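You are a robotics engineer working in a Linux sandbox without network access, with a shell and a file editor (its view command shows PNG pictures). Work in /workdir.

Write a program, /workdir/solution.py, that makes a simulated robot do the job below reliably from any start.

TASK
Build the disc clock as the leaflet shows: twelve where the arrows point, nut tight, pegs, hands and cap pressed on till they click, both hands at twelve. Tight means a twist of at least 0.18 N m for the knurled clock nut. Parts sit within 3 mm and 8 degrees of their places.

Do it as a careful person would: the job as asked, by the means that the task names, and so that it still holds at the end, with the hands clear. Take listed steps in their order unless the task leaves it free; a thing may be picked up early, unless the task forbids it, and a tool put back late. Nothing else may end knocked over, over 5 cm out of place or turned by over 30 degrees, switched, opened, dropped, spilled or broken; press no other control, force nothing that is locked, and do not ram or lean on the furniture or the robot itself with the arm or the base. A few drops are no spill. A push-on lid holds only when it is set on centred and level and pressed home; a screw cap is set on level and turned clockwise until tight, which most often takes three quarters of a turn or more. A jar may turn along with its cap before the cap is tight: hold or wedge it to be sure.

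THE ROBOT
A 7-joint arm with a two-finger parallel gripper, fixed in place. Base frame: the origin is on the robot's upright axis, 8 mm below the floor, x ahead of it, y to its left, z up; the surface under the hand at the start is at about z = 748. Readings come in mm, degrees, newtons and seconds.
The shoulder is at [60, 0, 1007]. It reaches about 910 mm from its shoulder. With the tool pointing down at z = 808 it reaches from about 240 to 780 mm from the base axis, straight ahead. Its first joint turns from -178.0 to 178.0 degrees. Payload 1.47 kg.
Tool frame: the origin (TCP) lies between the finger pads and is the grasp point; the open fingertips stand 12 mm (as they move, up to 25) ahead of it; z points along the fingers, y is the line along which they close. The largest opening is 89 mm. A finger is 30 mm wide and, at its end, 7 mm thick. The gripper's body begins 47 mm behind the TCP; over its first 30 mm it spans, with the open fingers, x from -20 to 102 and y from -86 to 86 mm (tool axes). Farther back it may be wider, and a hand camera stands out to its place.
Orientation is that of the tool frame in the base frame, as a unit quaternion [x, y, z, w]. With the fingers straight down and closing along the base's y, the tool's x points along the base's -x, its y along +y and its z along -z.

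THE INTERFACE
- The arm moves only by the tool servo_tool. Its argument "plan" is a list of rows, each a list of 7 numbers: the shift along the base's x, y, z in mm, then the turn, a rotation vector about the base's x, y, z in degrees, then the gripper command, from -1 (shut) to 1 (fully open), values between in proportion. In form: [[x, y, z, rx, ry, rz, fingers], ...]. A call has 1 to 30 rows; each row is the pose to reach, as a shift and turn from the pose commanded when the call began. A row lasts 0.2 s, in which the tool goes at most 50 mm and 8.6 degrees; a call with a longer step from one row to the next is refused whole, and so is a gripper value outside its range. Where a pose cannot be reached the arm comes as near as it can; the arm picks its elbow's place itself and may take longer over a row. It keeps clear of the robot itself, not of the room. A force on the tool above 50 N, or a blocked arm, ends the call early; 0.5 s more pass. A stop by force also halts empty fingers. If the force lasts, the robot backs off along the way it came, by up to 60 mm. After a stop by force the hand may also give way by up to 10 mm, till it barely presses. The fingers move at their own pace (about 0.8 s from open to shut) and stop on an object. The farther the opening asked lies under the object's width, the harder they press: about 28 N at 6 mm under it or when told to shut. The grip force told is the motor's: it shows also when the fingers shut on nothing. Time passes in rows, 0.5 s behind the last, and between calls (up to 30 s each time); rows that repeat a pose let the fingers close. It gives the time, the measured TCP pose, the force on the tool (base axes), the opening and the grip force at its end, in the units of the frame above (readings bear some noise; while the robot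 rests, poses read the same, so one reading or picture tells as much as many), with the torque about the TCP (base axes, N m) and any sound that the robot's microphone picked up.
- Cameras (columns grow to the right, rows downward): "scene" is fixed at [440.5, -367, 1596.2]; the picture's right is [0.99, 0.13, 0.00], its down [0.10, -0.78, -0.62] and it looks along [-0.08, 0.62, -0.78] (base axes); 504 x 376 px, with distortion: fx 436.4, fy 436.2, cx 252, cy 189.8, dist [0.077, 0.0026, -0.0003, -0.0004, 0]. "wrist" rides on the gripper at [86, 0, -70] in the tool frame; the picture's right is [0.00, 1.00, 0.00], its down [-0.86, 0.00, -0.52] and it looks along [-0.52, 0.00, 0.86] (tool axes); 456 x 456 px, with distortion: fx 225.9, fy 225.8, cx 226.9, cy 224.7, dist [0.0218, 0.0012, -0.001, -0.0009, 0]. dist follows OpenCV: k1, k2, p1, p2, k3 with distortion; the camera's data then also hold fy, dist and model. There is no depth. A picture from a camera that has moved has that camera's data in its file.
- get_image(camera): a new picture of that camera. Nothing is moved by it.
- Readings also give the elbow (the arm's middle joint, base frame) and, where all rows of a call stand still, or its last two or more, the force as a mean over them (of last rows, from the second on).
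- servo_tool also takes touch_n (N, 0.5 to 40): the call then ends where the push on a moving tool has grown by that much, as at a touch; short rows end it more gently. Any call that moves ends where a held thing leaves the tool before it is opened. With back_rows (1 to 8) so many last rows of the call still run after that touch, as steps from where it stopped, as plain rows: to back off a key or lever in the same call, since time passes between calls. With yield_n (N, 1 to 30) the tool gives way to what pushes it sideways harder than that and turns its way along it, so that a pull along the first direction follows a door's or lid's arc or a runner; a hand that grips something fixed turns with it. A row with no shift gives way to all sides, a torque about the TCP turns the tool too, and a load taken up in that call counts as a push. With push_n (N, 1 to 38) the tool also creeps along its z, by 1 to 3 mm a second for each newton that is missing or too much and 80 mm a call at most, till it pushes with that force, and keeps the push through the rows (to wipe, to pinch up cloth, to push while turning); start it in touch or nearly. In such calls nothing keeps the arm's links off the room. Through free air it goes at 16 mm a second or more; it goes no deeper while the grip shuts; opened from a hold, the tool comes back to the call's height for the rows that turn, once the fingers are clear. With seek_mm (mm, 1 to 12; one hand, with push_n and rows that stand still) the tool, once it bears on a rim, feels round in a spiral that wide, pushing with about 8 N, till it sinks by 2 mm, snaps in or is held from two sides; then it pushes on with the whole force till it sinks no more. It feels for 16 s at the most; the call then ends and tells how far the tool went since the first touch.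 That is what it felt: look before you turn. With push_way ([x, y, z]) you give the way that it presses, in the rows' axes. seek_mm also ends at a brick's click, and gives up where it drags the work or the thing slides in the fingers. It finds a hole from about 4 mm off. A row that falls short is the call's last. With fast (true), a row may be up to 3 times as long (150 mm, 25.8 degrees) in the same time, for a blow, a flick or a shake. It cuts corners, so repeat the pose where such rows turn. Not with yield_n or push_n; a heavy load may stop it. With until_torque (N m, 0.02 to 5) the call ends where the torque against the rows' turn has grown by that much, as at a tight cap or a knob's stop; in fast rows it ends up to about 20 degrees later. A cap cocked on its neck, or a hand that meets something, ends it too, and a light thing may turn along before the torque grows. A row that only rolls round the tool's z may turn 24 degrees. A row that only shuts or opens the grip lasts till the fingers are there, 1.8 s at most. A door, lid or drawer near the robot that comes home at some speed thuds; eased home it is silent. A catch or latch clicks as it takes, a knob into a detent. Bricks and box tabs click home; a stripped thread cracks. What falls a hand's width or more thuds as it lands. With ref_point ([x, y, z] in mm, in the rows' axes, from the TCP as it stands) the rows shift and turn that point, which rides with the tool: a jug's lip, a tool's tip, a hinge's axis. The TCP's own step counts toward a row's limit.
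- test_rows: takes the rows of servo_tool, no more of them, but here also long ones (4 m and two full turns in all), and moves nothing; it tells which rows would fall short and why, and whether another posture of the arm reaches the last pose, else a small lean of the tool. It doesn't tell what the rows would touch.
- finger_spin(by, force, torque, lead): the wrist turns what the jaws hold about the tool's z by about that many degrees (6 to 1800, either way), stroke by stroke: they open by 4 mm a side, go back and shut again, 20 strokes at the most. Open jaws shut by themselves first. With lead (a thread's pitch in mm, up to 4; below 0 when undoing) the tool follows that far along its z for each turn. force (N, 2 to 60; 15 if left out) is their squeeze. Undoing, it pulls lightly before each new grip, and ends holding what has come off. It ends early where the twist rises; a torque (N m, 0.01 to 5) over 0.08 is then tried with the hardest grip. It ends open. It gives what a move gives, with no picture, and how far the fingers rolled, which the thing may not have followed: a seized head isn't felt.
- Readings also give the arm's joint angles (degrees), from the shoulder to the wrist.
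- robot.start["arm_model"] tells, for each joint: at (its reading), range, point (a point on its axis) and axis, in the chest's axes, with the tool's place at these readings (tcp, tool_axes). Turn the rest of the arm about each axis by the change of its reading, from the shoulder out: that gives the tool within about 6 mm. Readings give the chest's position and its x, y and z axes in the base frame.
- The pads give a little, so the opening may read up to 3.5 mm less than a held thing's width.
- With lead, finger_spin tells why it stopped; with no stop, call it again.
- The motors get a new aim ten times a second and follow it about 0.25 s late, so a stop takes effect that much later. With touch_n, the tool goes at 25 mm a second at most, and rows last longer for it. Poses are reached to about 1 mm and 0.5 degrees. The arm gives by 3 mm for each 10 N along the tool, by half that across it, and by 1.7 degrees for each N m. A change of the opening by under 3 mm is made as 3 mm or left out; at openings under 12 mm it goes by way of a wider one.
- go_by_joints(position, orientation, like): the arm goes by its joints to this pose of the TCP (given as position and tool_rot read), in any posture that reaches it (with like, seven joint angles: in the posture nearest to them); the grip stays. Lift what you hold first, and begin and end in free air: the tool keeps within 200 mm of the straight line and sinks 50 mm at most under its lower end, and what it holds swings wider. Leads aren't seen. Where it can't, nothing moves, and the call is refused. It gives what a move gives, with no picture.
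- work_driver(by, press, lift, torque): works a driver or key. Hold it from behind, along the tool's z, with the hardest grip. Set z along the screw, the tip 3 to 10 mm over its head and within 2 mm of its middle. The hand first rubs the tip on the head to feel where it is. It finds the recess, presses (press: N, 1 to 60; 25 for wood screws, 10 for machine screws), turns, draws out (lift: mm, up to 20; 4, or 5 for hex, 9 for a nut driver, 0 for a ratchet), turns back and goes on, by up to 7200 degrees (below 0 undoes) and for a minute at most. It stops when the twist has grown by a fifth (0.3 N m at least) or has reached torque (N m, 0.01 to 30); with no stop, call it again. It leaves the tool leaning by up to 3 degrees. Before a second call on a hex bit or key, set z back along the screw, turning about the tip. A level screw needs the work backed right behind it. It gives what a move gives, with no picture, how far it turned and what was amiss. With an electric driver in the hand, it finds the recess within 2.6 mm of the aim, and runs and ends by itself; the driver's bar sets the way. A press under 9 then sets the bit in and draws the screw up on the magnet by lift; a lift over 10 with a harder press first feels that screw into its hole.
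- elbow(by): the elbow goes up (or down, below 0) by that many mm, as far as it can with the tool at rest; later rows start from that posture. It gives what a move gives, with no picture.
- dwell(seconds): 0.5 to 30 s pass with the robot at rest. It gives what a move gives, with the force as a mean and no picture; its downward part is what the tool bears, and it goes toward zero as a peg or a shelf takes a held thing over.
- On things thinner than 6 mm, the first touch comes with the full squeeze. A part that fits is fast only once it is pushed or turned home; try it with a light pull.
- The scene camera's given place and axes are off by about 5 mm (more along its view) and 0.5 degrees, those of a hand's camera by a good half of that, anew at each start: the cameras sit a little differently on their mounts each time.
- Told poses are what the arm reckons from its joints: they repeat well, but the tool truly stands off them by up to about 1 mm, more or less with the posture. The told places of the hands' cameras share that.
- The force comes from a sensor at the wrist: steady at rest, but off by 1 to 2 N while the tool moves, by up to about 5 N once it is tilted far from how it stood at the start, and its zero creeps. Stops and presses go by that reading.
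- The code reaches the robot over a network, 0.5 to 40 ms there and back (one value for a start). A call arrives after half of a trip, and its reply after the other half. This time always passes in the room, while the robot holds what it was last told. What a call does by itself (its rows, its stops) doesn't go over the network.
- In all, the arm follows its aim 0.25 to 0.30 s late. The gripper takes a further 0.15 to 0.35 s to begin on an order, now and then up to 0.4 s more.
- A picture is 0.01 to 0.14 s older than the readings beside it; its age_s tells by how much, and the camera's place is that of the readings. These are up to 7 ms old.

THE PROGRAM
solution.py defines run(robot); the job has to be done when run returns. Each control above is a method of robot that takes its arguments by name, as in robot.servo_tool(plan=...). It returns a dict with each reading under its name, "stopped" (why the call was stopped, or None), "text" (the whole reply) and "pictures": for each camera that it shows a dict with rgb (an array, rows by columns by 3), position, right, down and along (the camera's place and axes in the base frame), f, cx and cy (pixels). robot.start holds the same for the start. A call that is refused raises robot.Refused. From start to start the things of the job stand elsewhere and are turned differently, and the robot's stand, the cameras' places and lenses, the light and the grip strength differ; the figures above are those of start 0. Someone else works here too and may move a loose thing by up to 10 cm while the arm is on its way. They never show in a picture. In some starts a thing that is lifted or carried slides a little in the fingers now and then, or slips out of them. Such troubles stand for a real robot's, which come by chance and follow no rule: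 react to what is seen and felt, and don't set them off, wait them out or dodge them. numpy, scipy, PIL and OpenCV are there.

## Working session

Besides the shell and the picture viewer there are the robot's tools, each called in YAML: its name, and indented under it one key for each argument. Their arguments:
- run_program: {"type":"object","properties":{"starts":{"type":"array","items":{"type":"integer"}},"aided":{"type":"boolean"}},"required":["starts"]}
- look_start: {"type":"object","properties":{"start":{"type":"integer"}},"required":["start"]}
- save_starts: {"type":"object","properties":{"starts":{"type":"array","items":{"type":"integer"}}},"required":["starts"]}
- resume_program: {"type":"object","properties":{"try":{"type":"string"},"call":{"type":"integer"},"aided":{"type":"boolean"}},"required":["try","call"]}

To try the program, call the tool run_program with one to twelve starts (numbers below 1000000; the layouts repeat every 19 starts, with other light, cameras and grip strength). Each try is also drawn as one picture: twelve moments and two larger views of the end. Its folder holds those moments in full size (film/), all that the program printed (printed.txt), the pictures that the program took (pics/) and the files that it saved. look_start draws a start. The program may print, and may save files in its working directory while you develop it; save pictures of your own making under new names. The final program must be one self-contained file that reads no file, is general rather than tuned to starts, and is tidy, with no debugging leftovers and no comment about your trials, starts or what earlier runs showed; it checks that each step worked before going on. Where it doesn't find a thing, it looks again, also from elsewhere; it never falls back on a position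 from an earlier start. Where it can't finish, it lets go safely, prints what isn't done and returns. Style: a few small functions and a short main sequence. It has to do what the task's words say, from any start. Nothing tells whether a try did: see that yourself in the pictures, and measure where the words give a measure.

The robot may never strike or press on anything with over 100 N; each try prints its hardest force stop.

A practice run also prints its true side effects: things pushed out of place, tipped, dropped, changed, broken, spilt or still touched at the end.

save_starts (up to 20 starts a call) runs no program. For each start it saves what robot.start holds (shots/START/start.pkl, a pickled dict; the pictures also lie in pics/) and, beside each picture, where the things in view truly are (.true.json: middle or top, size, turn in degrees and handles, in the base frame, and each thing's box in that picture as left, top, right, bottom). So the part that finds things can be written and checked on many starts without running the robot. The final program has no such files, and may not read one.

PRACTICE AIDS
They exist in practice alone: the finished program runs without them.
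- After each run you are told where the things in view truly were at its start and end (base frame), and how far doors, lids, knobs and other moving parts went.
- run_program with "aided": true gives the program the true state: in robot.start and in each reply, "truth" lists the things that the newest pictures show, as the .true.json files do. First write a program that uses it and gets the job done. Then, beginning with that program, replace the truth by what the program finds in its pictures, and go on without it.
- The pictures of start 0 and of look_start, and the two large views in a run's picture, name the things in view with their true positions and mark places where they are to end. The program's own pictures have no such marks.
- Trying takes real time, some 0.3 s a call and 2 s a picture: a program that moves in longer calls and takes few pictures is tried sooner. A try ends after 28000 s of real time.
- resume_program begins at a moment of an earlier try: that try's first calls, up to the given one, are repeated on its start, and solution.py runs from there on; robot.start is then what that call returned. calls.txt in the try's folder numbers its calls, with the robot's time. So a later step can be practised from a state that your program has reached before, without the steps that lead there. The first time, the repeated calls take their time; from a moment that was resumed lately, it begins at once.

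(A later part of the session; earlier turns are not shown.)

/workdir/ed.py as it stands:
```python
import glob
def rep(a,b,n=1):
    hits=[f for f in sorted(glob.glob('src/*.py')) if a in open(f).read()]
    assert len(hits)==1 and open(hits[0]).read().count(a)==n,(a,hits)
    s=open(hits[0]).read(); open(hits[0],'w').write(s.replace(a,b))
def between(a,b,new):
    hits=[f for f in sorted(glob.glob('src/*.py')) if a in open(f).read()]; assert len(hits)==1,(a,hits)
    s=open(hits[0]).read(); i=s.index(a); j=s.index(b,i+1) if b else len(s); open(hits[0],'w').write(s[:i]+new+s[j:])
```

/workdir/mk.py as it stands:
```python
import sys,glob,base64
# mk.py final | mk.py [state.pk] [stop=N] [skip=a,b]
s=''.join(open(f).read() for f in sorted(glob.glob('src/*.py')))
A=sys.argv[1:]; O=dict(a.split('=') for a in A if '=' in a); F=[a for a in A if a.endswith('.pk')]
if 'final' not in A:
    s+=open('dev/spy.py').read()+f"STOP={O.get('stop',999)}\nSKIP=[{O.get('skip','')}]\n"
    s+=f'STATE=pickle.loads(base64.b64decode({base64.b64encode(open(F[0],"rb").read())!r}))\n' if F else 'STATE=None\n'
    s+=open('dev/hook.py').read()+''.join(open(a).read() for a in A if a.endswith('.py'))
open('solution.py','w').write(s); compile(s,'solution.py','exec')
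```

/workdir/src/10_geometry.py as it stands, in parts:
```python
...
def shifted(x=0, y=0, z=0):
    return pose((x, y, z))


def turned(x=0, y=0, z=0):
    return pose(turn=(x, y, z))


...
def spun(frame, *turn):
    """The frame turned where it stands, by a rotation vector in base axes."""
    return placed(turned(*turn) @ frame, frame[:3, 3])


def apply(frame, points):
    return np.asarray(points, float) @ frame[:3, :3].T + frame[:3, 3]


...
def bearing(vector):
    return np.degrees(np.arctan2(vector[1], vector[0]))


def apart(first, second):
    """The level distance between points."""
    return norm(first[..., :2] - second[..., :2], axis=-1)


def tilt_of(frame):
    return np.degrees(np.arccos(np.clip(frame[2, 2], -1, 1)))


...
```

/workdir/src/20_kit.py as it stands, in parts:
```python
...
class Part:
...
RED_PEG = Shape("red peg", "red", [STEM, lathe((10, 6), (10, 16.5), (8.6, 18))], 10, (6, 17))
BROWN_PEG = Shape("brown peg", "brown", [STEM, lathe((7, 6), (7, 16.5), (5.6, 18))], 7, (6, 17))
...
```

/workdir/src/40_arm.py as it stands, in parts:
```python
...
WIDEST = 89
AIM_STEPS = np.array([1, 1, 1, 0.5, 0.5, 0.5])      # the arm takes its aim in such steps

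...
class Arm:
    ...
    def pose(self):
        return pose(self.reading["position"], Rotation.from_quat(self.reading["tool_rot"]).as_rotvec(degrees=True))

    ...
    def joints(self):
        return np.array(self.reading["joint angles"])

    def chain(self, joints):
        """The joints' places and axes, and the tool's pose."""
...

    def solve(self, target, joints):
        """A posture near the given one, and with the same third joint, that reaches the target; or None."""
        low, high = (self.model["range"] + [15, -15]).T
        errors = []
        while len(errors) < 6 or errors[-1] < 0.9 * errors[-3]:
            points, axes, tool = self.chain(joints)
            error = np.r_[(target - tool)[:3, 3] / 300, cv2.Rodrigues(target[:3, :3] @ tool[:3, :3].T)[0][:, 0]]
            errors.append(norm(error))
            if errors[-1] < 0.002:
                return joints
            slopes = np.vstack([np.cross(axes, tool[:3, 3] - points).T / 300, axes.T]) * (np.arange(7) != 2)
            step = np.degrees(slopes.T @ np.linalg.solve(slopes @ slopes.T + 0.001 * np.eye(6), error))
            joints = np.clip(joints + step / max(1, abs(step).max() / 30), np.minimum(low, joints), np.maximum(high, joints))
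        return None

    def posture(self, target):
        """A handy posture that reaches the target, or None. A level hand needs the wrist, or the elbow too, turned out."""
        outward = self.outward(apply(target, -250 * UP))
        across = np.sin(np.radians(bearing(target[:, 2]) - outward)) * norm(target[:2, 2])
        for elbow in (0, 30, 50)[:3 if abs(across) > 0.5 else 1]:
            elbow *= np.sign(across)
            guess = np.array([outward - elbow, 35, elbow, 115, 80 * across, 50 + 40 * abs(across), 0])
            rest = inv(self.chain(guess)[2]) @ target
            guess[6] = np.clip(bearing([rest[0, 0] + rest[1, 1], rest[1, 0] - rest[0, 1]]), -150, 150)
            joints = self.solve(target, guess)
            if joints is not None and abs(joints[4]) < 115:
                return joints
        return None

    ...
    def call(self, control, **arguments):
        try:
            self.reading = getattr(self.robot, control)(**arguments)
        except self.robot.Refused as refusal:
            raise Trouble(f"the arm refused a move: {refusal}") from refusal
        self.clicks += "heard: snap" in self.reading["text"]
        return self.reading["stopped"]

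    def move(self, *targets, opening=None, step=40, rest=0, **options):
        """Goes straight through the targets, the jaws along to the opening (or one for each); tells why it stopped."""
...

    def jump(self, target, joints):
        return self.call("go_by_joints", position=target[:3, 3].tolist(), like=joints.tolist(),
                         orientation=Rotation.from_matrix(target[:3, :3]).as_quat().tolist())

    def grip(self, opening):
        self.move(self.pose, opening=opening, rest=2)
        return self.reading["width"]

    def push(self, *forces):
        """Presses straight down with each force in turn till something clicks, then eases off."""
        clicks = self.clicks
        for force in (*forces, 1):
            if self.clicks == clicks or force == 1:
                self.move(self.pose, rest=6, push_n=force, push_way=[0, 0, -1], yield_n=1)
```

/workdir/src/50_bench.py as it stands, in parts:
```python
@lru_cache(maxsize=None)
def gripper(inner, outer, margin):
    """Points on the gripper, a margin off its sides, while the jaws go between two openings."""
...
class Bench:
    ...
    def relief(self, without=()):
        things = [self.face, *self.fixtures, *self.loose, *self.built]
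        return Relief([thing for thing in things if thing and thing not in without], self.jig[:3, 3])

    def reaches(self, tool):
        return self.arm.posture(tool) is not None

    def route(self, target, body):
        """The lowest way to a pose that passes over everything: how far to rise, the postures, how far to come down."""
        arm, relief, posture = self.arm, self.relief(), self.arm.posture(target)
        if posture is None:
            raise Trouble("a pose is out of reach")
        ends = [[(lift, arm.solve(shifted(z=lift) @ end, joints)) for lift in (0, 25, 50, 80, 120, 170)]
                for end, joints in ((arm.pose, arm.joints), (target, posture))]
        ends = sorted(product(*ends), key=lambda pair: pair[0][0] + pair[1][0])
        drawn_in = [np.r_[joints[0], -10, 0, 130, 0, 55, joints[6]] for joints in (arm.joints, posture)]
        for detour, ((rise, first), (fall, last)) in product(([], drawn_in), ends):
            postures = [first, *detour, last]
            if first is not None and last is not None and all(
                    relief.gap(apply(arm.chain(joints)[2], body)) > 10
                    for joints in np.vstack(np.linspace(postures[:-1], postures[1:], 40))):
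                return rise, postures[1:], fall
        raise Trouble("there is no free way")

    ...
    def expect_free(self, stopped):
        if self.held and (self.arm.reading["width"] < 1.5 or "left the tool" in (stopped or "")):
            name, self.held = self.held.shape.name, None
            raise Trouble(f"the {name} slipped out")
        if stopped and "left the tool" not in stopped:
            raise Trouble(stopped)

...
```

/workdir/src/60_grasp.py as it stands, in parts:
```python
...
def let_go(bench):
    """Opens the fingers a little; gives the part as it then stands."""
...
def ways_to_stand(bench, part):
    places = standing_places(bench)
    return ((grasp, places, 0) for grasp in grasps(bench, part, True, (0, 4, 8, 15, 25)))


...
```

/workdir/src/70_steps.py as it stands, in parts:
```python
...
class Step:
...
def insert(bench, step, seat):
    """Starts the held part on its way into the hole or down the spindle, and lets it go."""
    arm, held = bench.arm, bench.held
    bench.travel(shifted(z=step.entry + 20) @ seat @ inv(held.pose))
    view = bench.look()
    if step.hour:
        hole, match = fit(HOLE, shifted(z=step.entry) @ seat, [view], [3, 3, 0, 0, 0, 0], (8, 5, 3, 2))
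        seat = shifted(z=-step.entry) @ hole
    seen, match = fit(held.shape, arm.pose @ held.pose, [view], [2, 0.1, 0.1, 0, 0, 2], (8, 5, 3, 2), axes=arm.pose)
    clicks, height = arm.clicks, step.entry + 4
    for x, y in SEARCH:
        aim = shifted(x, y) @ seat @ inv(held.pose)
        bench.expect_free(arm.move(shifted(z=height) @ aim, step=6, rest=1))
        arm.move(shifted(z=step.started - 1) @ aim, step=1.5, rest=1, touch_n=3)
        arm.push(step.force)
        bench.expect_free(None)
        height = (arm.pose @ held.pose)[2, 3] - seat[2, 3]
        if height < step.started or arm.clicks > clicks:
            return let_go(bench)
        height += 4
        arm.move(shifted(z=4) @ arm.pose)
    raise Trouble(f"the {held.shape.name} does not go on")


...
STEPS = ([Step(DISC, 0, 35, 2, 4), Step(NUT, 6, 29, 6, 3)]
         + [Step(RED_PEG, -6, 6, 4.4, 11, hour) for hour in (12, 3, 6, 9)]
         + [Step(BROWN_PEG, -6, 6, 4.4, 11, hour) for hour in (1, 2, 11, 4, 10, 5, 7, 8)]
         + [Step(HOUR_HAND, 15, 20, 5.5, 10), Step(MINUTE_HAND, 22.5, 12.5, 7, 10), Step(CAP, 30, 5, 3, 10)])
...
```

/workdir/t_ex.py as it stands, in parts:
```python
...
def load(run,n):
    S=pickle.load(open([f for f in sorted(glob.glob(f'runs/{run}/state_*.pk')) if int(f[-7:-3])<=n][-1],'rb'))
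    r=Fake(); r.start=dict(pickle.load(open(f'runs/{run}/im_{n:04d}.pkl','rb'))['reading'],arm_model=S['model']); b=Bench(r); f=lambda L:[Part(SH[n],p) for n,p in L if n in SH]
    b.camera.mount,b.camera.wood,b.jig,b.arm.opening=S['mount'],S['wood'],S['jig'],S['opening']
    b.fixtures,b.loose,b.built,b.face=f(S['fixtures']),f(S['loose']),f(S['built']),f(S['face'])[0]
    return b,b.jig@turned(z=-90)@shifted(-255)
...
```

```bash
cd /workdir && ./D 027_start33 194 260 | sed 's/q \[[^]]*\]//; s/, yield_n: 1//'
```

```text
#194 {7, touch_n: 2} t491 [337.7 0.8 78.2] F [ 0.4 -0.1 1.2] w 20.0  <red p [337.4 0.4 55. ] in[-0.2 -0.2 23.2] tilt 0/0> TOUCH7
#195 {7, push_n: 2} t493 [337.6 0.8 78.5] F [ 2.7 -0.3 1.5] w 20.0  <red p [337.4 0.4 55. ] in[-0.2 -0.2 23.5] tilt 0/1> 
#196 {7, push_n: 4} t495 [338. 1. 77.1] F [ 0. -0.9 4. ] w 20.0  <red p [338.1 1.2 54. ] in[ 0.4 0. 23.1] tilt 0/0> 
#197 {7, push_n: 6} t497 [337.9 0.8 76.7] F [-0.5 -1.1 6.4] w 20.0  <red p [338.1 1.2 53. ] in[ 0.5 0.1 23.7] tilt 0/0> 
#198 {7, push_n: 8} t499 [337.9 0.7 76.6] F [-0.6 0.1 7.5] w 20.0  <red p [338.1 1.2 53. ] in[ 0.5 0. 23.6] tilt 0/0> 
#199 {7, push_n: 10} t501 [337.8 0.9 75.3] F [ 0.6 -0.9 9.3] w 20.0  <red p [338.1 1.2 52. ] in[ 0.3 0.1 23.3] tilt 0/0> 
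#200 {7, push_n: 6} t503 [337.9 0.8 75.2] F [-0.1 1. 5.6] w 20.0  <red p [338.1 1.2 52. ] in[ 0.4 0.1 23.2] tilt 0/0> 
#201 {7, push_n: 3} t505 [338.1 -0.5 75.4] F [ 0.8 -0.3 3.1] w 20.0  <red p [338.2 -0.2 52. ] in[ 0.4 0. 23.4] tilt 0/0> 
#202 {7, push_n: 1} t507 [338.4 -0.8 76.2] F [0.5 0.4 0.1] w 20.0  <red p [338.2 -0.2 53. ] in[ 0.6 -0.3 23.2] tilt 0/0> 
#203 {7, push_n: 1} t508 [338.3 -0.7 76.2] F [ 0.6 -0.1 0.9] w 20.0  <red p [338.2 -0.2 53. ] in[ 0.5 -0.2 23.2] tilt 0/0> 
#204 {7, push_n: 1} t510 [338.4 -0.6 76.2] F [0.6 0.1 0.8] w 20.0  <red p [338.2 -0.2 53. ] in[ 0.4 -0.3 23.2] tilt 0/0> 
#205 {3} t512 [338.4 -0.6 76.2] F [0.7 0.1 0.2] w 28.9  <red p [338.2 -0.2 53. ] in[ 0.4 -0.3 23.2] tilt 0/0> 
#206 dwell {seconds: 2} t515 [338.4 -0.6 76.2] F [0.6 0.1 0.1] w 28.9  <red p [338.2 -0.2 53. ] in[ 0.4 -0.3 23.2] tilt 0/0> 
#207 {1} t515 [338.2 -0.9 97.8] F [ 0.4 0. -0.1] w 28.9  <red p [338.2 -0.2 53. ] in[ 0.7 -0.2 44.8] tilt 0/0> 
#208 {3} t517 [338.1 -0.6 97.9] F [ 0.4 0.2 -0.2] w 0.0  <red p [338.2 -0.2 53. ] in[ 0.5 -0.1 44.9] tilt 0/0> 
#209 {17, touch_n: 2} t520 [337.8 -0.2 86.1] F [0.4 0.3 0.8] w 0.0  <red p [338.2 -0.2 53. ] in[ 0.1 0.3 33.1] tilt 0/0> TOUCH14
#210 {7, push_n: 2} t522 [338. -0.5 85.6] F [ 0.3 -0.1 3. ] w 0.0  <red p [338.2 -0.2 52. ] in[ 0.3 0.1 33.6] tilt 0/0> 
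#211 {7, push_n: 4} t524 [338. -0.3 85.6] F [ 0. -1.2 5.4] w 0.0  <red p [338.2 -0.2 52. ] in[ 0.2 0.1 33.6] tilt 0/0> 
#212 {7, push_n: 6} t526 [338.3 -0.4 85.5] F [ 0.2 -0.1 6.4] w 0.0  <red p [338.2 -0.2 52. ] in[ 0.1 -0.2 33.5] tilt 0/0> 
#213 {7, push_n: 8} t528 [338.3 -0.3 85.4] F [-0.1 -0.8 8.4] w 0.0  <red p [338.2 -0.2 52. ] in[ 0.1 -0.2 33.4] tilt 0/0> 
#214 {7, push_n: 10} t530 [338.3 -0.2 85.3] F [-0.3 -0.1 9.3] w 0.0  <red p [338.2 -0.2 52. ] in[ 0.1 -0.2 33.3] tilt 0/0> 
#215 {7, push_n: 12} t532 [337.9 0. 84.8] F [ 0.5 -0.9 11.3] w 0.0  <red p [338.2 -0.2 51. ] in[-0.1 0.2 33.8] tilt 1/0> 
#216 {7, push_n: 1} t534 [337.6 -1.9 85.7] F [0.4 0.2 1.4] w 0.0  <red p [337.7 -2.4 52. ] in[-0.1 0.1 33.7] tilt 2/1> 
#217 {7, push_n: 14} t536 [337.6 -1.3 84.2] F [ 0.3 -1. 14.3] w 0.0  <red p [337.5 -1. 51. ] in[ 0.3 -0.3 33.2] tilt 1/0> 
#218 {7, push_n: 1} t538 [337.5 -3.1 85.4] F [0.4 0.5 1.6] w 0.0  <red p [337.7 -2.4 52. ] in[ 1. -0.1 33.4] tilt 1/0> 
#219 {7, push_n: 16} t540 [337. -2.5 83.8] F [-0.1 -2.3 15.8] w 0.0  <red p [338.3 -1.6 51. ] in[ 1.3 0.9 32.8] tilt 1/0> 
#220 {7, push_n: 1} t542 [336.7 -5.1 85.4] F [0.1 0.6 1.4] w 0.0  <red p [337.7 -2.4 52. ] in[ 3.3 0.3 33.4] tilt 3/1> 
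#221 {7, push_n: 18} t544 [337.1 -4.3 81.2] F [-0.1 -3.1 18.6] w 0.0  <red p [338.3 -1.6 48. ] in[ 2.9 0.5 33.2] tilt 1/0> heard: snap
#222 {7, push_n: 1} t546 [336.3 -7.2 82.2] F [0.3 0.5 1. ] w 0.0  <red p [337.7 -2.4 49. ] in[ 5.4 0.4 33.1] tilt 0/1> 
#223 {1} t547 [338.1 -0.9 98.4] F [0.2 0.2 0.1] w 0.0  <red p [337.7 -2.4 49. ] in[-1.2 0.1 49.4] tilt 0/1> 
END call 223 cpu 1 real 120
```

```bash
cd /workdir && cat > dev/y2.py <<'E'
def pp(a,f,n=6,y=1):
    a.move(a.pose,rest=n,push_n=f,push_way=[0,0,-1],**(dict(yield_n=y) if y else {}))
def build(b):
    a=b.arm; a.opening=0; w=round(a.reading['width'])
    a.move(shifted(z=-6)@a.pose,step=1,touch_n=2)
    for f,mode in ((4,0),(7,0),(7,1),(7,2),(8,0),(8,3),(8,3)):
        pp(a,f); pp(a,1)
        if mode==0: a.move(shifted(z=1)@a.pose,rest=2)
        if mode==1: a.move(a.pose,rest=6,yield_n=1)
        if mode==2: pp(a,1)
        a.grip(w+8); a.call('dwell',seconds=2); a.grip(0)
    for f in (13,15,17,19):
        pp(a,f,4); pp(a,1)
        if a.clicks: break
    a.grip(w+8)
E
python mk.py runs/025_start33/state_0193.pk dev/y2.py; grep -n -A3 'fit insert brown peg' runs/022_start1/log.txt | grep 'touch_n' | cut -c1-60
```

```text
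415-#335 servo {'plan': 6, 'touch_n': 3} t697 [296.   72.5  
468-#376 servo {'plan': 6, 'touch_n': 3} t770 [326.4  42.   
534-#428 servo {'plan': 6, 'touch_n': 3} t858 [215.6  71.5  
596-#477 servo {'plan': 6, 'touch_n': 3} t939 [326.1 -42.9  
641-#512 servo {'plan': 5, 'touch_n': 3} t995 [185.   43.9  
682-#544 servo {'plan': 6, 'touch_n': 3} t1046 [295.6 -72.  
713-#567 servo {'plan': 6, 'touch_n': 3} t1083 [212.5 -71.  
781-#621 servo {'plan': 6, 'touch_n': 3} t1174 [211.9 -71.3 
826-#656 servo {'plan': 6, 'touch_n': 3} t1231 [181.7 -39.5 
```

resume_program:
  try: "025_start33"
  call: 211
  aided: true

```text
start 33: the program ran to its end; ended at 582 s after 50 calls; force stops 0; side effects: none; picture: runs/028_start33/film.png
truly, at the start (base frame, mm): clock face middle [244.0, 445.0, 773.0], turned -50.0 degrees; brown centre disc middle [610.0, 187.0, 757.0], turned -44.0 degrees; small brown peg middle [389.0, 114.0, 747.0], turned 120.0 degrees; small brown peg middle [439.0, -47.0, 747.0], turned -175.0 degrees; small brown peg middle [484.0, -38.0, 755.0], turned -50.0 degrees; small brown peg middle [659.0, -115.0, 747.0], turned -114.0 degrees; small brown peg middle [455.0, 110.0, 749.0], turned 63.0 degrees; small brown peg middle [490.0, 32.0, 755.0], turned -50.0 degrees; small brown peg middle [522.0, -6.0, 755.0], turned -50.0 degrees; small brown peg middle [556.0, -90.0, 747.0], turned 102.0 degrees; large red peg middle [551.0, 240.0, 749.0], turned 127.0 degrees; large red peg middle [528.0, 64.0, 755.0], turned -50.0 degrees; large red peg middle [560.0, 26.0, 755.0], turned -50.0 degrees; large red peg middle [660.0, -30.0, 749.0], turned 32.0 degrees; knurled clock nut middle [564.0, 145.0, 758.0], turned -50.0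 degrees; short blue hour hand middle [648.0, 82.0, 753.0], turned -56.0 degrees
truly, at the end (base frame, mm): clock face middle [406.0, 249.0, 778.0], turned -51.0 degrees; brown centre disc middle [407.0, 249.0, 789.0], turned 124.0 degrees; small brown peg middle [389.0, 114.0, 747.0], turned 120.0 degrees; small brown peg middle [439.0, -47.0, 747.0], turned -175.0 degrees; small brown peg middle [484.0, -38.0, 755.0], turned -50.0 degrees; small brown peg middle [659.0, -115.0, 747.0], turned -114.0 degrees; small brown peg middle [455.0, 110.0, 749.0], turned 63.0 degrees; small brown peg middle [490.0, 32.0, 755.0], turned -50.0 degrees; small brown peg middle [522.0, -6.0, 755.0], turned -50.0 degrees; small brown peg middle [556.0, -90.0, 747.0], turned 102.0 degrees; large red peg middle [471.0, 301.0, 789.0], turned -118.0 degrees; large red peg middle [438.0, 172.0, 795.0], turned -34.0 degrees; large red peg middle [560.0, 26.0, 755.0], turned -50.0 degrees; large red peg middle [685.0, -64.0, 750.0], turned -166.0 degrees; knurled clock nut middle [407.0, 249.0, 796.0], turned -48.0 degrees; short blue hour hand middle [648.0, 82.0, 753.0], turned -56.0 degrees
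```

```bash
cd /workdir && ./D 028_start33 194 260 | sed 's/q \[[^]]*\]//; s/, yield_n: 1//; s/<red p//; s/ t[0-9]* / /'
```

```text
#194 {7, touch_n: 2} [337.7 0.8 79. ] F [ 1. -0.1 0.4] w 20.0   [337.4 0.4 56. ] in[-0.2 -0.2 23. ] tilt 0/0> TOUCH5
#195 {7, push_n: 4} [338.1 1.3 77.3] F [ 1.6 -1.3 4.2] w 20.0   [338.1 1.2 54. ] in[ 0.1 -0.1 23.3] tilt 0/1> 
#196 {7, push_n: 1} [337.9 -0. 78.6] F [-0. -0.5 1.4] w 20.0   [337.4 0.4 55. ] in[ 0.3 -0.6 23.6] tilt 0/0> 
#197 {3} [337.7 0.2 79.5] F [ 0.2 -0.2 0.3] w 20.0   [337.4 0.4 56. ] in[ 0.2 -0.3 23.5] tilt 0/0> 
#198 {3} [337.7 0.2 79.5] F [ 0.2 -0.3 0.1] w 28.9   [337.4 0.4 56. ] in[ 0.2 -0.3 23.5] tilt 0/0> 
#199 dwell {seconds: 2} [337.7 0.2 79.5] F [ 0.2 -0.1 0.2] w 28.9   [337.4 0.4 56. ] in[ 0.2 -0.3 23.5] tilt 0/0> 
#200 {3} [337.7 0.2 79.5] F [ 0.2 -0.1 -0. ] w 20.0   [337.4 0.4 56. ] in[ 0.2 -0.3 23.5] tilt 0/0> 
#201 {7, push_n: 7} [338. 0.2 76.5] F [-0.5 -1.9 7.6] w 20.0   [337.4 0.4 53. ] in[ 0.1 -0.6 23.5] tilt 0/0> 
#202 {7, push_n: 1} [337.7 -1.5 77.5] F [ 0.5 -0. 1.5] w 20.0   [337.5 -1. 54. ] in[ 0.5 -0.2 23.5] tilt 0/0> 
#203 {3} [337.6 -1.4 79. ] F [ 0.4 -0. 1. ] w 20.0   [337.5 -1. 56. ] in[ 0.4 -0.1 23. ] tilt 0/0> 
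#204 {3} [337.5 -1.4 79. ] F [ 0.3 -0.1 -0.1] w 28.9   [337.5 -1. 56. ] in[ 0.4 -0. 23. ] tilt 0/0> 
#205 dwell {seconds: 2} [337.5 -1.4 79. ] F [ 0.1 -0.2 0.1] w 28.9   [337.5 -1. 56. ] in[ 0.4 -0. 23. ] tilt 0/0> 
#206 {3} [337.6 -1.3 79. ] F [ 0.2 -0.1 -0. ] w 20.0   [337.5 -1. 56. ] in[ 0.3 -0.2 23. ] tilt 0/0> 
#207 {7, push_n: 7} [337.9 -1.2 76.1] F [ 0.8 -1.5 7.3] w 20.0   [337.5 -1. 53. ] in[ 0.1 -0.4 23.1] tilt 1/0> 
#208 {7, push_n: 1} [338.1 -2.4 77.7] F [0.5 1.7 1.6] w 20.0   [337.7 -2.4 55. ] in[-0.2 -0.4 22.7] tilt 1/0> 
#209 {7} [338. -1.7 78.9] F [0.5 0.1 0.3] w 20.0   [337.5 -1. 56. ] in[ 0.6 -0.6 22.9] tilt 0/0> 
#210 {3} [338. -1.7 78.9] F [ 0.3 -0.4 0.1] w 28.9   [337.5 -1. 56. ] in[ 0.6 -0.6 22.9] tilt 1/0> 
#211 dwell {seconds: 2} [338. -1.7 78.9] F [ 0.1 0. -0. ] w 28.9   [337.5 -1. 56. ] in[ 0.6 -0.6 22.9] tilt 1/0> 
#212 {3} [338. -1.7 78.9] F [ 0.2 -0.1 0.3] w 20.0   [337.5 -1. 56. ] in[ 0.6 -0.6 22.9] tilt 1/0> 
#213 {7, push_n: 7} [338.2 -1.1 76. ] F [-0.3 -1.6 7.7] w 20.0   [337.5 -1. 53. ] in[ 0.1 -0.7 23. ] tilt 0/0> 
#214 {7, push_n: 1} [337.9 -1.7 77.2] F [0.7 0.5 1.2] w 20.0   [337.7 -2.4 55. ] in[-0.6 -0.1 22.2] tilt 0/1> 
#215 {7, push_n: 1} [337.8 -2.1 78.2] F [0.6 2.3 1.7] w 20.0   [337.7 -2.4 55. ] in[-0.2 -0.1 23.2] tilt 0/0> 
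#216 {3} [337.7 -2.8 77.4] F [ 0.2 -0.1 -0. ] w 28.9   [337.7 -2.4 56. ] in[ 0.5 -0.1 21.4] tilt 5/0> 
#217 dwell {seconds: 2} [337.8 -2.7 77.4] F [ 0.2 -0.4 -0. ] w 28.9   [337.7 -2.4 56. ] in[ 0.5 -0.2 21.4] tilt 5/0> 
#218 {3} [337.8 -2.7 77.5] F [-0.1 -0.2 -0.1] w 20.0   [337.7 -2.4 56. ] in[ 0.5 -0.2 21.5] tilt 5/0> 
#219 {7, push_n: 8} [338. -2.6 74.6] F [ 1.1 -0.1 6.7] w 20.0   [337.7 -2.4 53. ] in[ 0.1 -0.4 21.6] tilt 5/0> 
#220 {7, push_n: 1} [337.8 -2.7 75.8] F [1.3 0.5 2.8] w 20.0   [337.7 -2.4 54. ] in[ 0.3 -0.2 21.8] tilt 5/0> 
#221 {3} [337.8 -2.7 76.1] F [0.7 0.5 1.3] w 20.0   [337.7 -2.4 54. ] in[ 0.4 -0.2 22.1] tilt 5/0> 
#222 {3} [337.8 -2.7 76.1] F [0.4 0. 0.2] w 28.9   [334. -8.4 54. ] in[-6.2 -2.8 22.1] tilt 42/0> 
#223 dwell {seconds: 2} [337.8 -2.7 76.1] F [ 0.4 -0.2 0.2] w 28.9   [334. -8.4 54. ] in[-6.2 -2.8 22.1] tilt 42/0> 
#224 {3} [337.8 -2.7 76.1] F [ 0.7 -0.2 0.1] w 20.0   [335.6 -11.1 56. ] in[-8.6 -0.7 20.2] tilt 43/0> 
#225 {7, push_n: 8} [338.1 -2.2 73.5] F [-0.5 -0.9 9.2] w 20.0   [336.3 -10.3 54. ] in[-8.1 -0.4 19.6] tilt 43/1> 
#226 {7, push_n: 1} [338. -3.7 73.8] F [-0.2 -0.2 0.9] w 20.0   [335.8 -12.5 55. ] in[-8.8 -0.7 18.9] tilt 42/1> 
#227 {3} [338. -3.7 73.8] F [ 0.1 0. -0.1] w 28.3   [335.8 -12.5 55. ] in[-8.8 -0.7 18.9] tilt 43/1> 
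#228 dwell {seconds: 2} [338. -3.7 73.8] F [ 0.1 0.2 -0.2] w 28.3   [335.8 -12.5 55. ] in[-8.8 -0.7 18.9] tilt 43/1> 
#229 {3} [338. -3.7 73.8] F [0.1 0.1 0.2] w 19.6   [335.8 -12.5 55. ] in[-8.8 -0.7 18.9] tilt 43/1> 
#230 {7, push_n: 8} [338.1 -3.4 73.2] F [ 0.8 -0.8 8.9] w 19.6   [336.4 -11.7 54. ] in[-8.2 -0.2 19.3] tilt 43/1> 
#231 {7, push_n: 1} [338.1 -5.1 73.7] F [ 0.3 -0.8 0.9] w 19.6   [335.9 -13.9 55. ] in[-8.7 -0.5 18.9] tilt 43/1> 
#232 {3} [338. -4.9 73.7] F [ 0. -0.1 -0.1] w 28.3   [335.9 -13.9 55. ] in[-8.9 -0.5 18.9] tilt 43/1> 
#233 dwell {seconds: 2} [338. -4.9 73.7] F [ 0.3 -0.1 0.3] w 28.3   [335.9 -13.9 55. ] in[-8.9 -0.5 18.9] tilt 43/1> 
#234 {3} [338. -4.9 73.7] F [ 0.2 -0.1 -0. ] w 19.6   [335.9 -13.9 55. ] in[-8.9 -0.5 18.9] tilt 43/1> 
#235 {5, push_n: 13} [338. -4.9 73.3] F [ 0.6 0.9 10.7] w 19.6   [335.9 -13.9 54. ] in[-8.9 -0.5 19.5] tilt 43/1> 
#236 {7, push_n: 1} [337.5 -7. 73.6] F [ 0.1 -0.1 1.4] w 19.6   [335.4 -16.1 54. ] in[-8.7 -0.4 19.9] tilt 43/2> 
#237 {5, push_n: 15} [337.5 -6.8 73.1] F [ 0.3 -0.6 12.1] w 19.6   [335.4 -16.1 54. ] in[-8.9 -0.5 19.4] tilt 42/2> 
#238 {7, push_n: 1} [337.1 -9.1 73.4] F [ 0.1 -0.1 0.6] w 19.6   [334.9 -18.3 55. ] in[-8.7 -0.7 18.8] tilt 42/2> 
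#239 {5, push_n: 17} [337.4 -8.5 71.5] F [ 0.3 -0.9 15.6] w 19.6   [334.9 -18.3 54. ] in[-9.3 -0.8 17.9] tilt 43/2> 
#240 {7, push_n: 1} [336.9 -11.4 72. ] F [ 0.4 -0.2 1.3] w 19.6   [334.5 -21.9 54. ] in[-9.6 -0.4 18.6] tilt 42/4> 
#241 {5, push_n: 19} [337.1 -11.5 71.1] F [ 0.3 -0.5 16. ] w 19.6   [335.1 -21.1 54. ] in[-8.8 -0.3 17.6] tilt 43/3> 
#242 {7, push_n: 1} [336.3 -14.4 71.7] F [-0.1 -0.2 1.4] w 19.6   [334.1 -25.4 55. ] in[-10.1 -0.2 17.4] tilt 43/4> 
#243 {3} [336.3 -14.4 71.7] F [0.3 0. 0.3] w 28.3   [334.1 -25.4 55. ] in[-10.1 -0.2 17.4] tilt 43/4> 
END call 243 cpu 1 real 176
```

```bash
cd /workdir
cat > e1.py <<'E'
from ed import *
rep('''    def solve(self, target, joints):
        """A posture near the given one, and with the same third joint, that reaches the target; or None."""
        low, high = (self.model["range"] + [15, -15]).T
''','''    def solve(self, target, joints, margin=15):
        """A posture near the given one, and with the same third joint, that reaches the target; or None."""
        low, high = (self.model["range"] + [margin, -margin]).T
''')
rep('np.minimum(low, joints), np.maximum(high, joints))','low, high)')
rep('''            if joints is not None and abs(joints[4]) < 115:
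''','''            if joints is not None and abs(joints[4]) < 115 and self.chain(joints)[0][3, 0] > self.shoulder[0] - ELBOW_ROOM:
''')
rep('''AIM_STEPS = ''','''ELBOW_ROOM = 65                                     # how far the elbow may go behind the shoulder
AIM_STEPS = ''')
rep('arm.solve(shifted(z=lift) @ end, joints))','arm.solve(shifted(z=lift) @ end, joints, margin))')
rep('for end, joints in ((arm.pose, arm.joints), (target, posture))]','for end, joints, margin in ((arm.pose, arm.joints, -15), (target, posture, 10))]')
between('    def jump(self, target, joints):','    def grip(','''    def jump(self, target, joints):
        """Goes by the joints; where that is refused, leads the tool along the same way."""
        try:
            return self.call("go_by_joints", position=target[:3, 3].tolist(), like=joints.tolist(),
                             orientation=Rotation.from_matrix(target[:3, :3]).as_quat().tolist())
        except Trouble:
            return self.move(*[self.chain(between)[2] for between in np.linspace(self.joints, joints, 16)[1:-1]], target, step=25, rest=3)

''')
between('    def push(self, *forces):','@lru_cache','''    def push(self, *forces):
        """Presses straight down with each force in turn till something clicks, then eases off; gives the deepest pose."""
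        clicks = self.clicks
        for force in forces:
            if self.clicks == clicks:
                self.move(self.pose, rest=6, push_n=force, push_way=[0, 0, -1], yield_n=1)
        deepest = self.pose
        self.move(self.pose, rest=6, push_n=1, push_way=[0, 0, -1], yield_n=1)
        return deepest

    def unload(self):
        """Takes the last strain off a held part, which would else spring out of its seat when it is let go."""
        self.move(shifted(z=1) @ self.pose, rest=1)
        self.move(self.pose, rest=6, yield_n=1)
        self.move(shifted(z=1) @ self.pose, rest=1)


''')
rep('''        arm.push(step.force)
        bench.expect_free(None)
        height = (arm.pose @ held.pose)[2, 3] - seat[2, 3]
        if height < step.started or arm.clicks > clicks:
            return let_go(bench)
        height += 4
        arm.move(shifted(z=4) @ arm.pose)
''','''        height = (arm.push(step.force) @ held.pose)[2, 3] - seat[2, 3]
        bench.expect_free(None)
        if height < step.started or arm.clicks > clicks:
            arm.unload()
            return let_go(bench)
        arm.move(shifted(z=4) @ arm.pose, rest=1)
        height = (arm.pose @ held.pose)[2, 3] - seat[2, 3]
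''')
rep('Step(RED_PEG, -6, 6, 4.4, 11, hour)','Step(RED_PEG, -6, 6, 4, 10, hour)')
rep('Step(BROWN_PEG, -6, 6, 4.4, 11, hour)','Step(BROWN_PEG, -6, 6, 4, 10, hour)')
E
python e1.py; cat > t4.py <<'E'
exec(open('t_ex.py').read())
b,K=load('025_start29',300)
part=Part(BROWN_PEG,K@pose([280.5,-128.8,7.1],(0,0,112))@turned(y=90)@pose(-BROWN_PEG.middle))
b.loose=[p for p in b.loose if apart(p.middle,part.middle)>10]+[part]; relief=b.relief([part])
for g,places,drop in ways_to_stand(b,part):
    grip=inv(part.pose)@g.tool; print(apply(inv(grip),part.shape.middle),180-tilt_of(g.tool),g.score)
    for pl in places:
        o=''
        for yaw in range(0,360,10):
            T=spun(pl,0,0,yaw)@grip; T=spun(pl,0,0,yaw+yaw-bearing((inv(K)@T)[:,2]))@grip
            gap=relief.gap(apply(T,gripper(g.width,g.width+7,1.5))); r=b.reaches(T) and b.reaches(shifted(z=60)@T)
            o+='#' if gap>0 and r else 'g' if gap>0 else 'r' if r else '.'
        print(apply(inv(K),pl[:3,3]).round(),o)
    break
print(apply(inv(K),b.arm.shoulder))
E
python t4.py
```

```text
[-10.5    0.    18.96] 0.0 0.6159703380517031
[211. -44.  46.] rrrggggg.......rrrrrrr..........rrrr
[201. -32.  45.] rrrggggg.......rrrrrrr..........rrrr
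[224. -54.  46.] rr.ggggg.......rrrrrr...........rrrr
[195. -17.  45.] rrr............rrrrrrrrr.......rrrrr
[239. -60.  46.] rr............rrrrrrr...........rrrr
[195.  15.  45.] rrr............rrrrrrrrr......rrrrrr
[271. -60.  46.] rr.............rrrrrr..........rrrrr
[201.  30.  45.] rrr............rrrrrrrr........rrrrr
[286. -54.  46.] rr...........g.rrrrr...........rrrrr
[211.  43.  45.] rrr............rrrrrrrr........rrrrr
[299. -44.  46.] r...........g.rrrrrrrr.......rrrrrrr
[224.  53.  45.] rrr............rrrrrrr..........rrrr
[172.  -1.  57.] rrrrgggggg.....rrrrrrrrrr.....rrrrrr
[255. -83.  58.] r#ggggggggggggg###rr...........rrrrr
[338.  -0.  58.] r.........gggrrr#r#rr........rrrrrrr
[255.  83.  57.] rrr...........rrrrrrr...........rrrr
[ 170.17 -392.21  266.6 ]Traceback (most recent call last):
  File "/workdir/e1.py", line 26, in <module>
    between('    def push(self, *forces):','@lru_cache','''    def push(self, *forces):
    ~~~~~~~^^^^^^^^^^^^^^^^^^^^^^^^^^^^^^^^^^^^^^^^^^^^^^^^^^^^^^^^^^^^^^^^^^^^^^^^^^^^
            """Presses straight down with each force in turn till something clicks, then eases off; gives the deepest pose."""
            ^^^^^^^^^^^^^^^^^^^^^^^^^^^^^^^^^^^^^^^^^^^^^^^^^^^^^^^^^^^^^^^^^^^^^^^^^^^^^^^^^^^^^^^^^^^^^^^^^^^^^^^^^^^^^^^^^^
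    ...<14 lines>...
    
    
    ''')
    ^^^^
  File "/workdir/ed.py", line 8, in between
    s=open(hits[0]).read(); i=s.index(a); j=s.index(b,i+1) if b else len(s); open(hits[0],'w').write(s[:i]+new+s[j:])
                                            ~~~~~~~^^^^^^^
ValueError: substring not found
```

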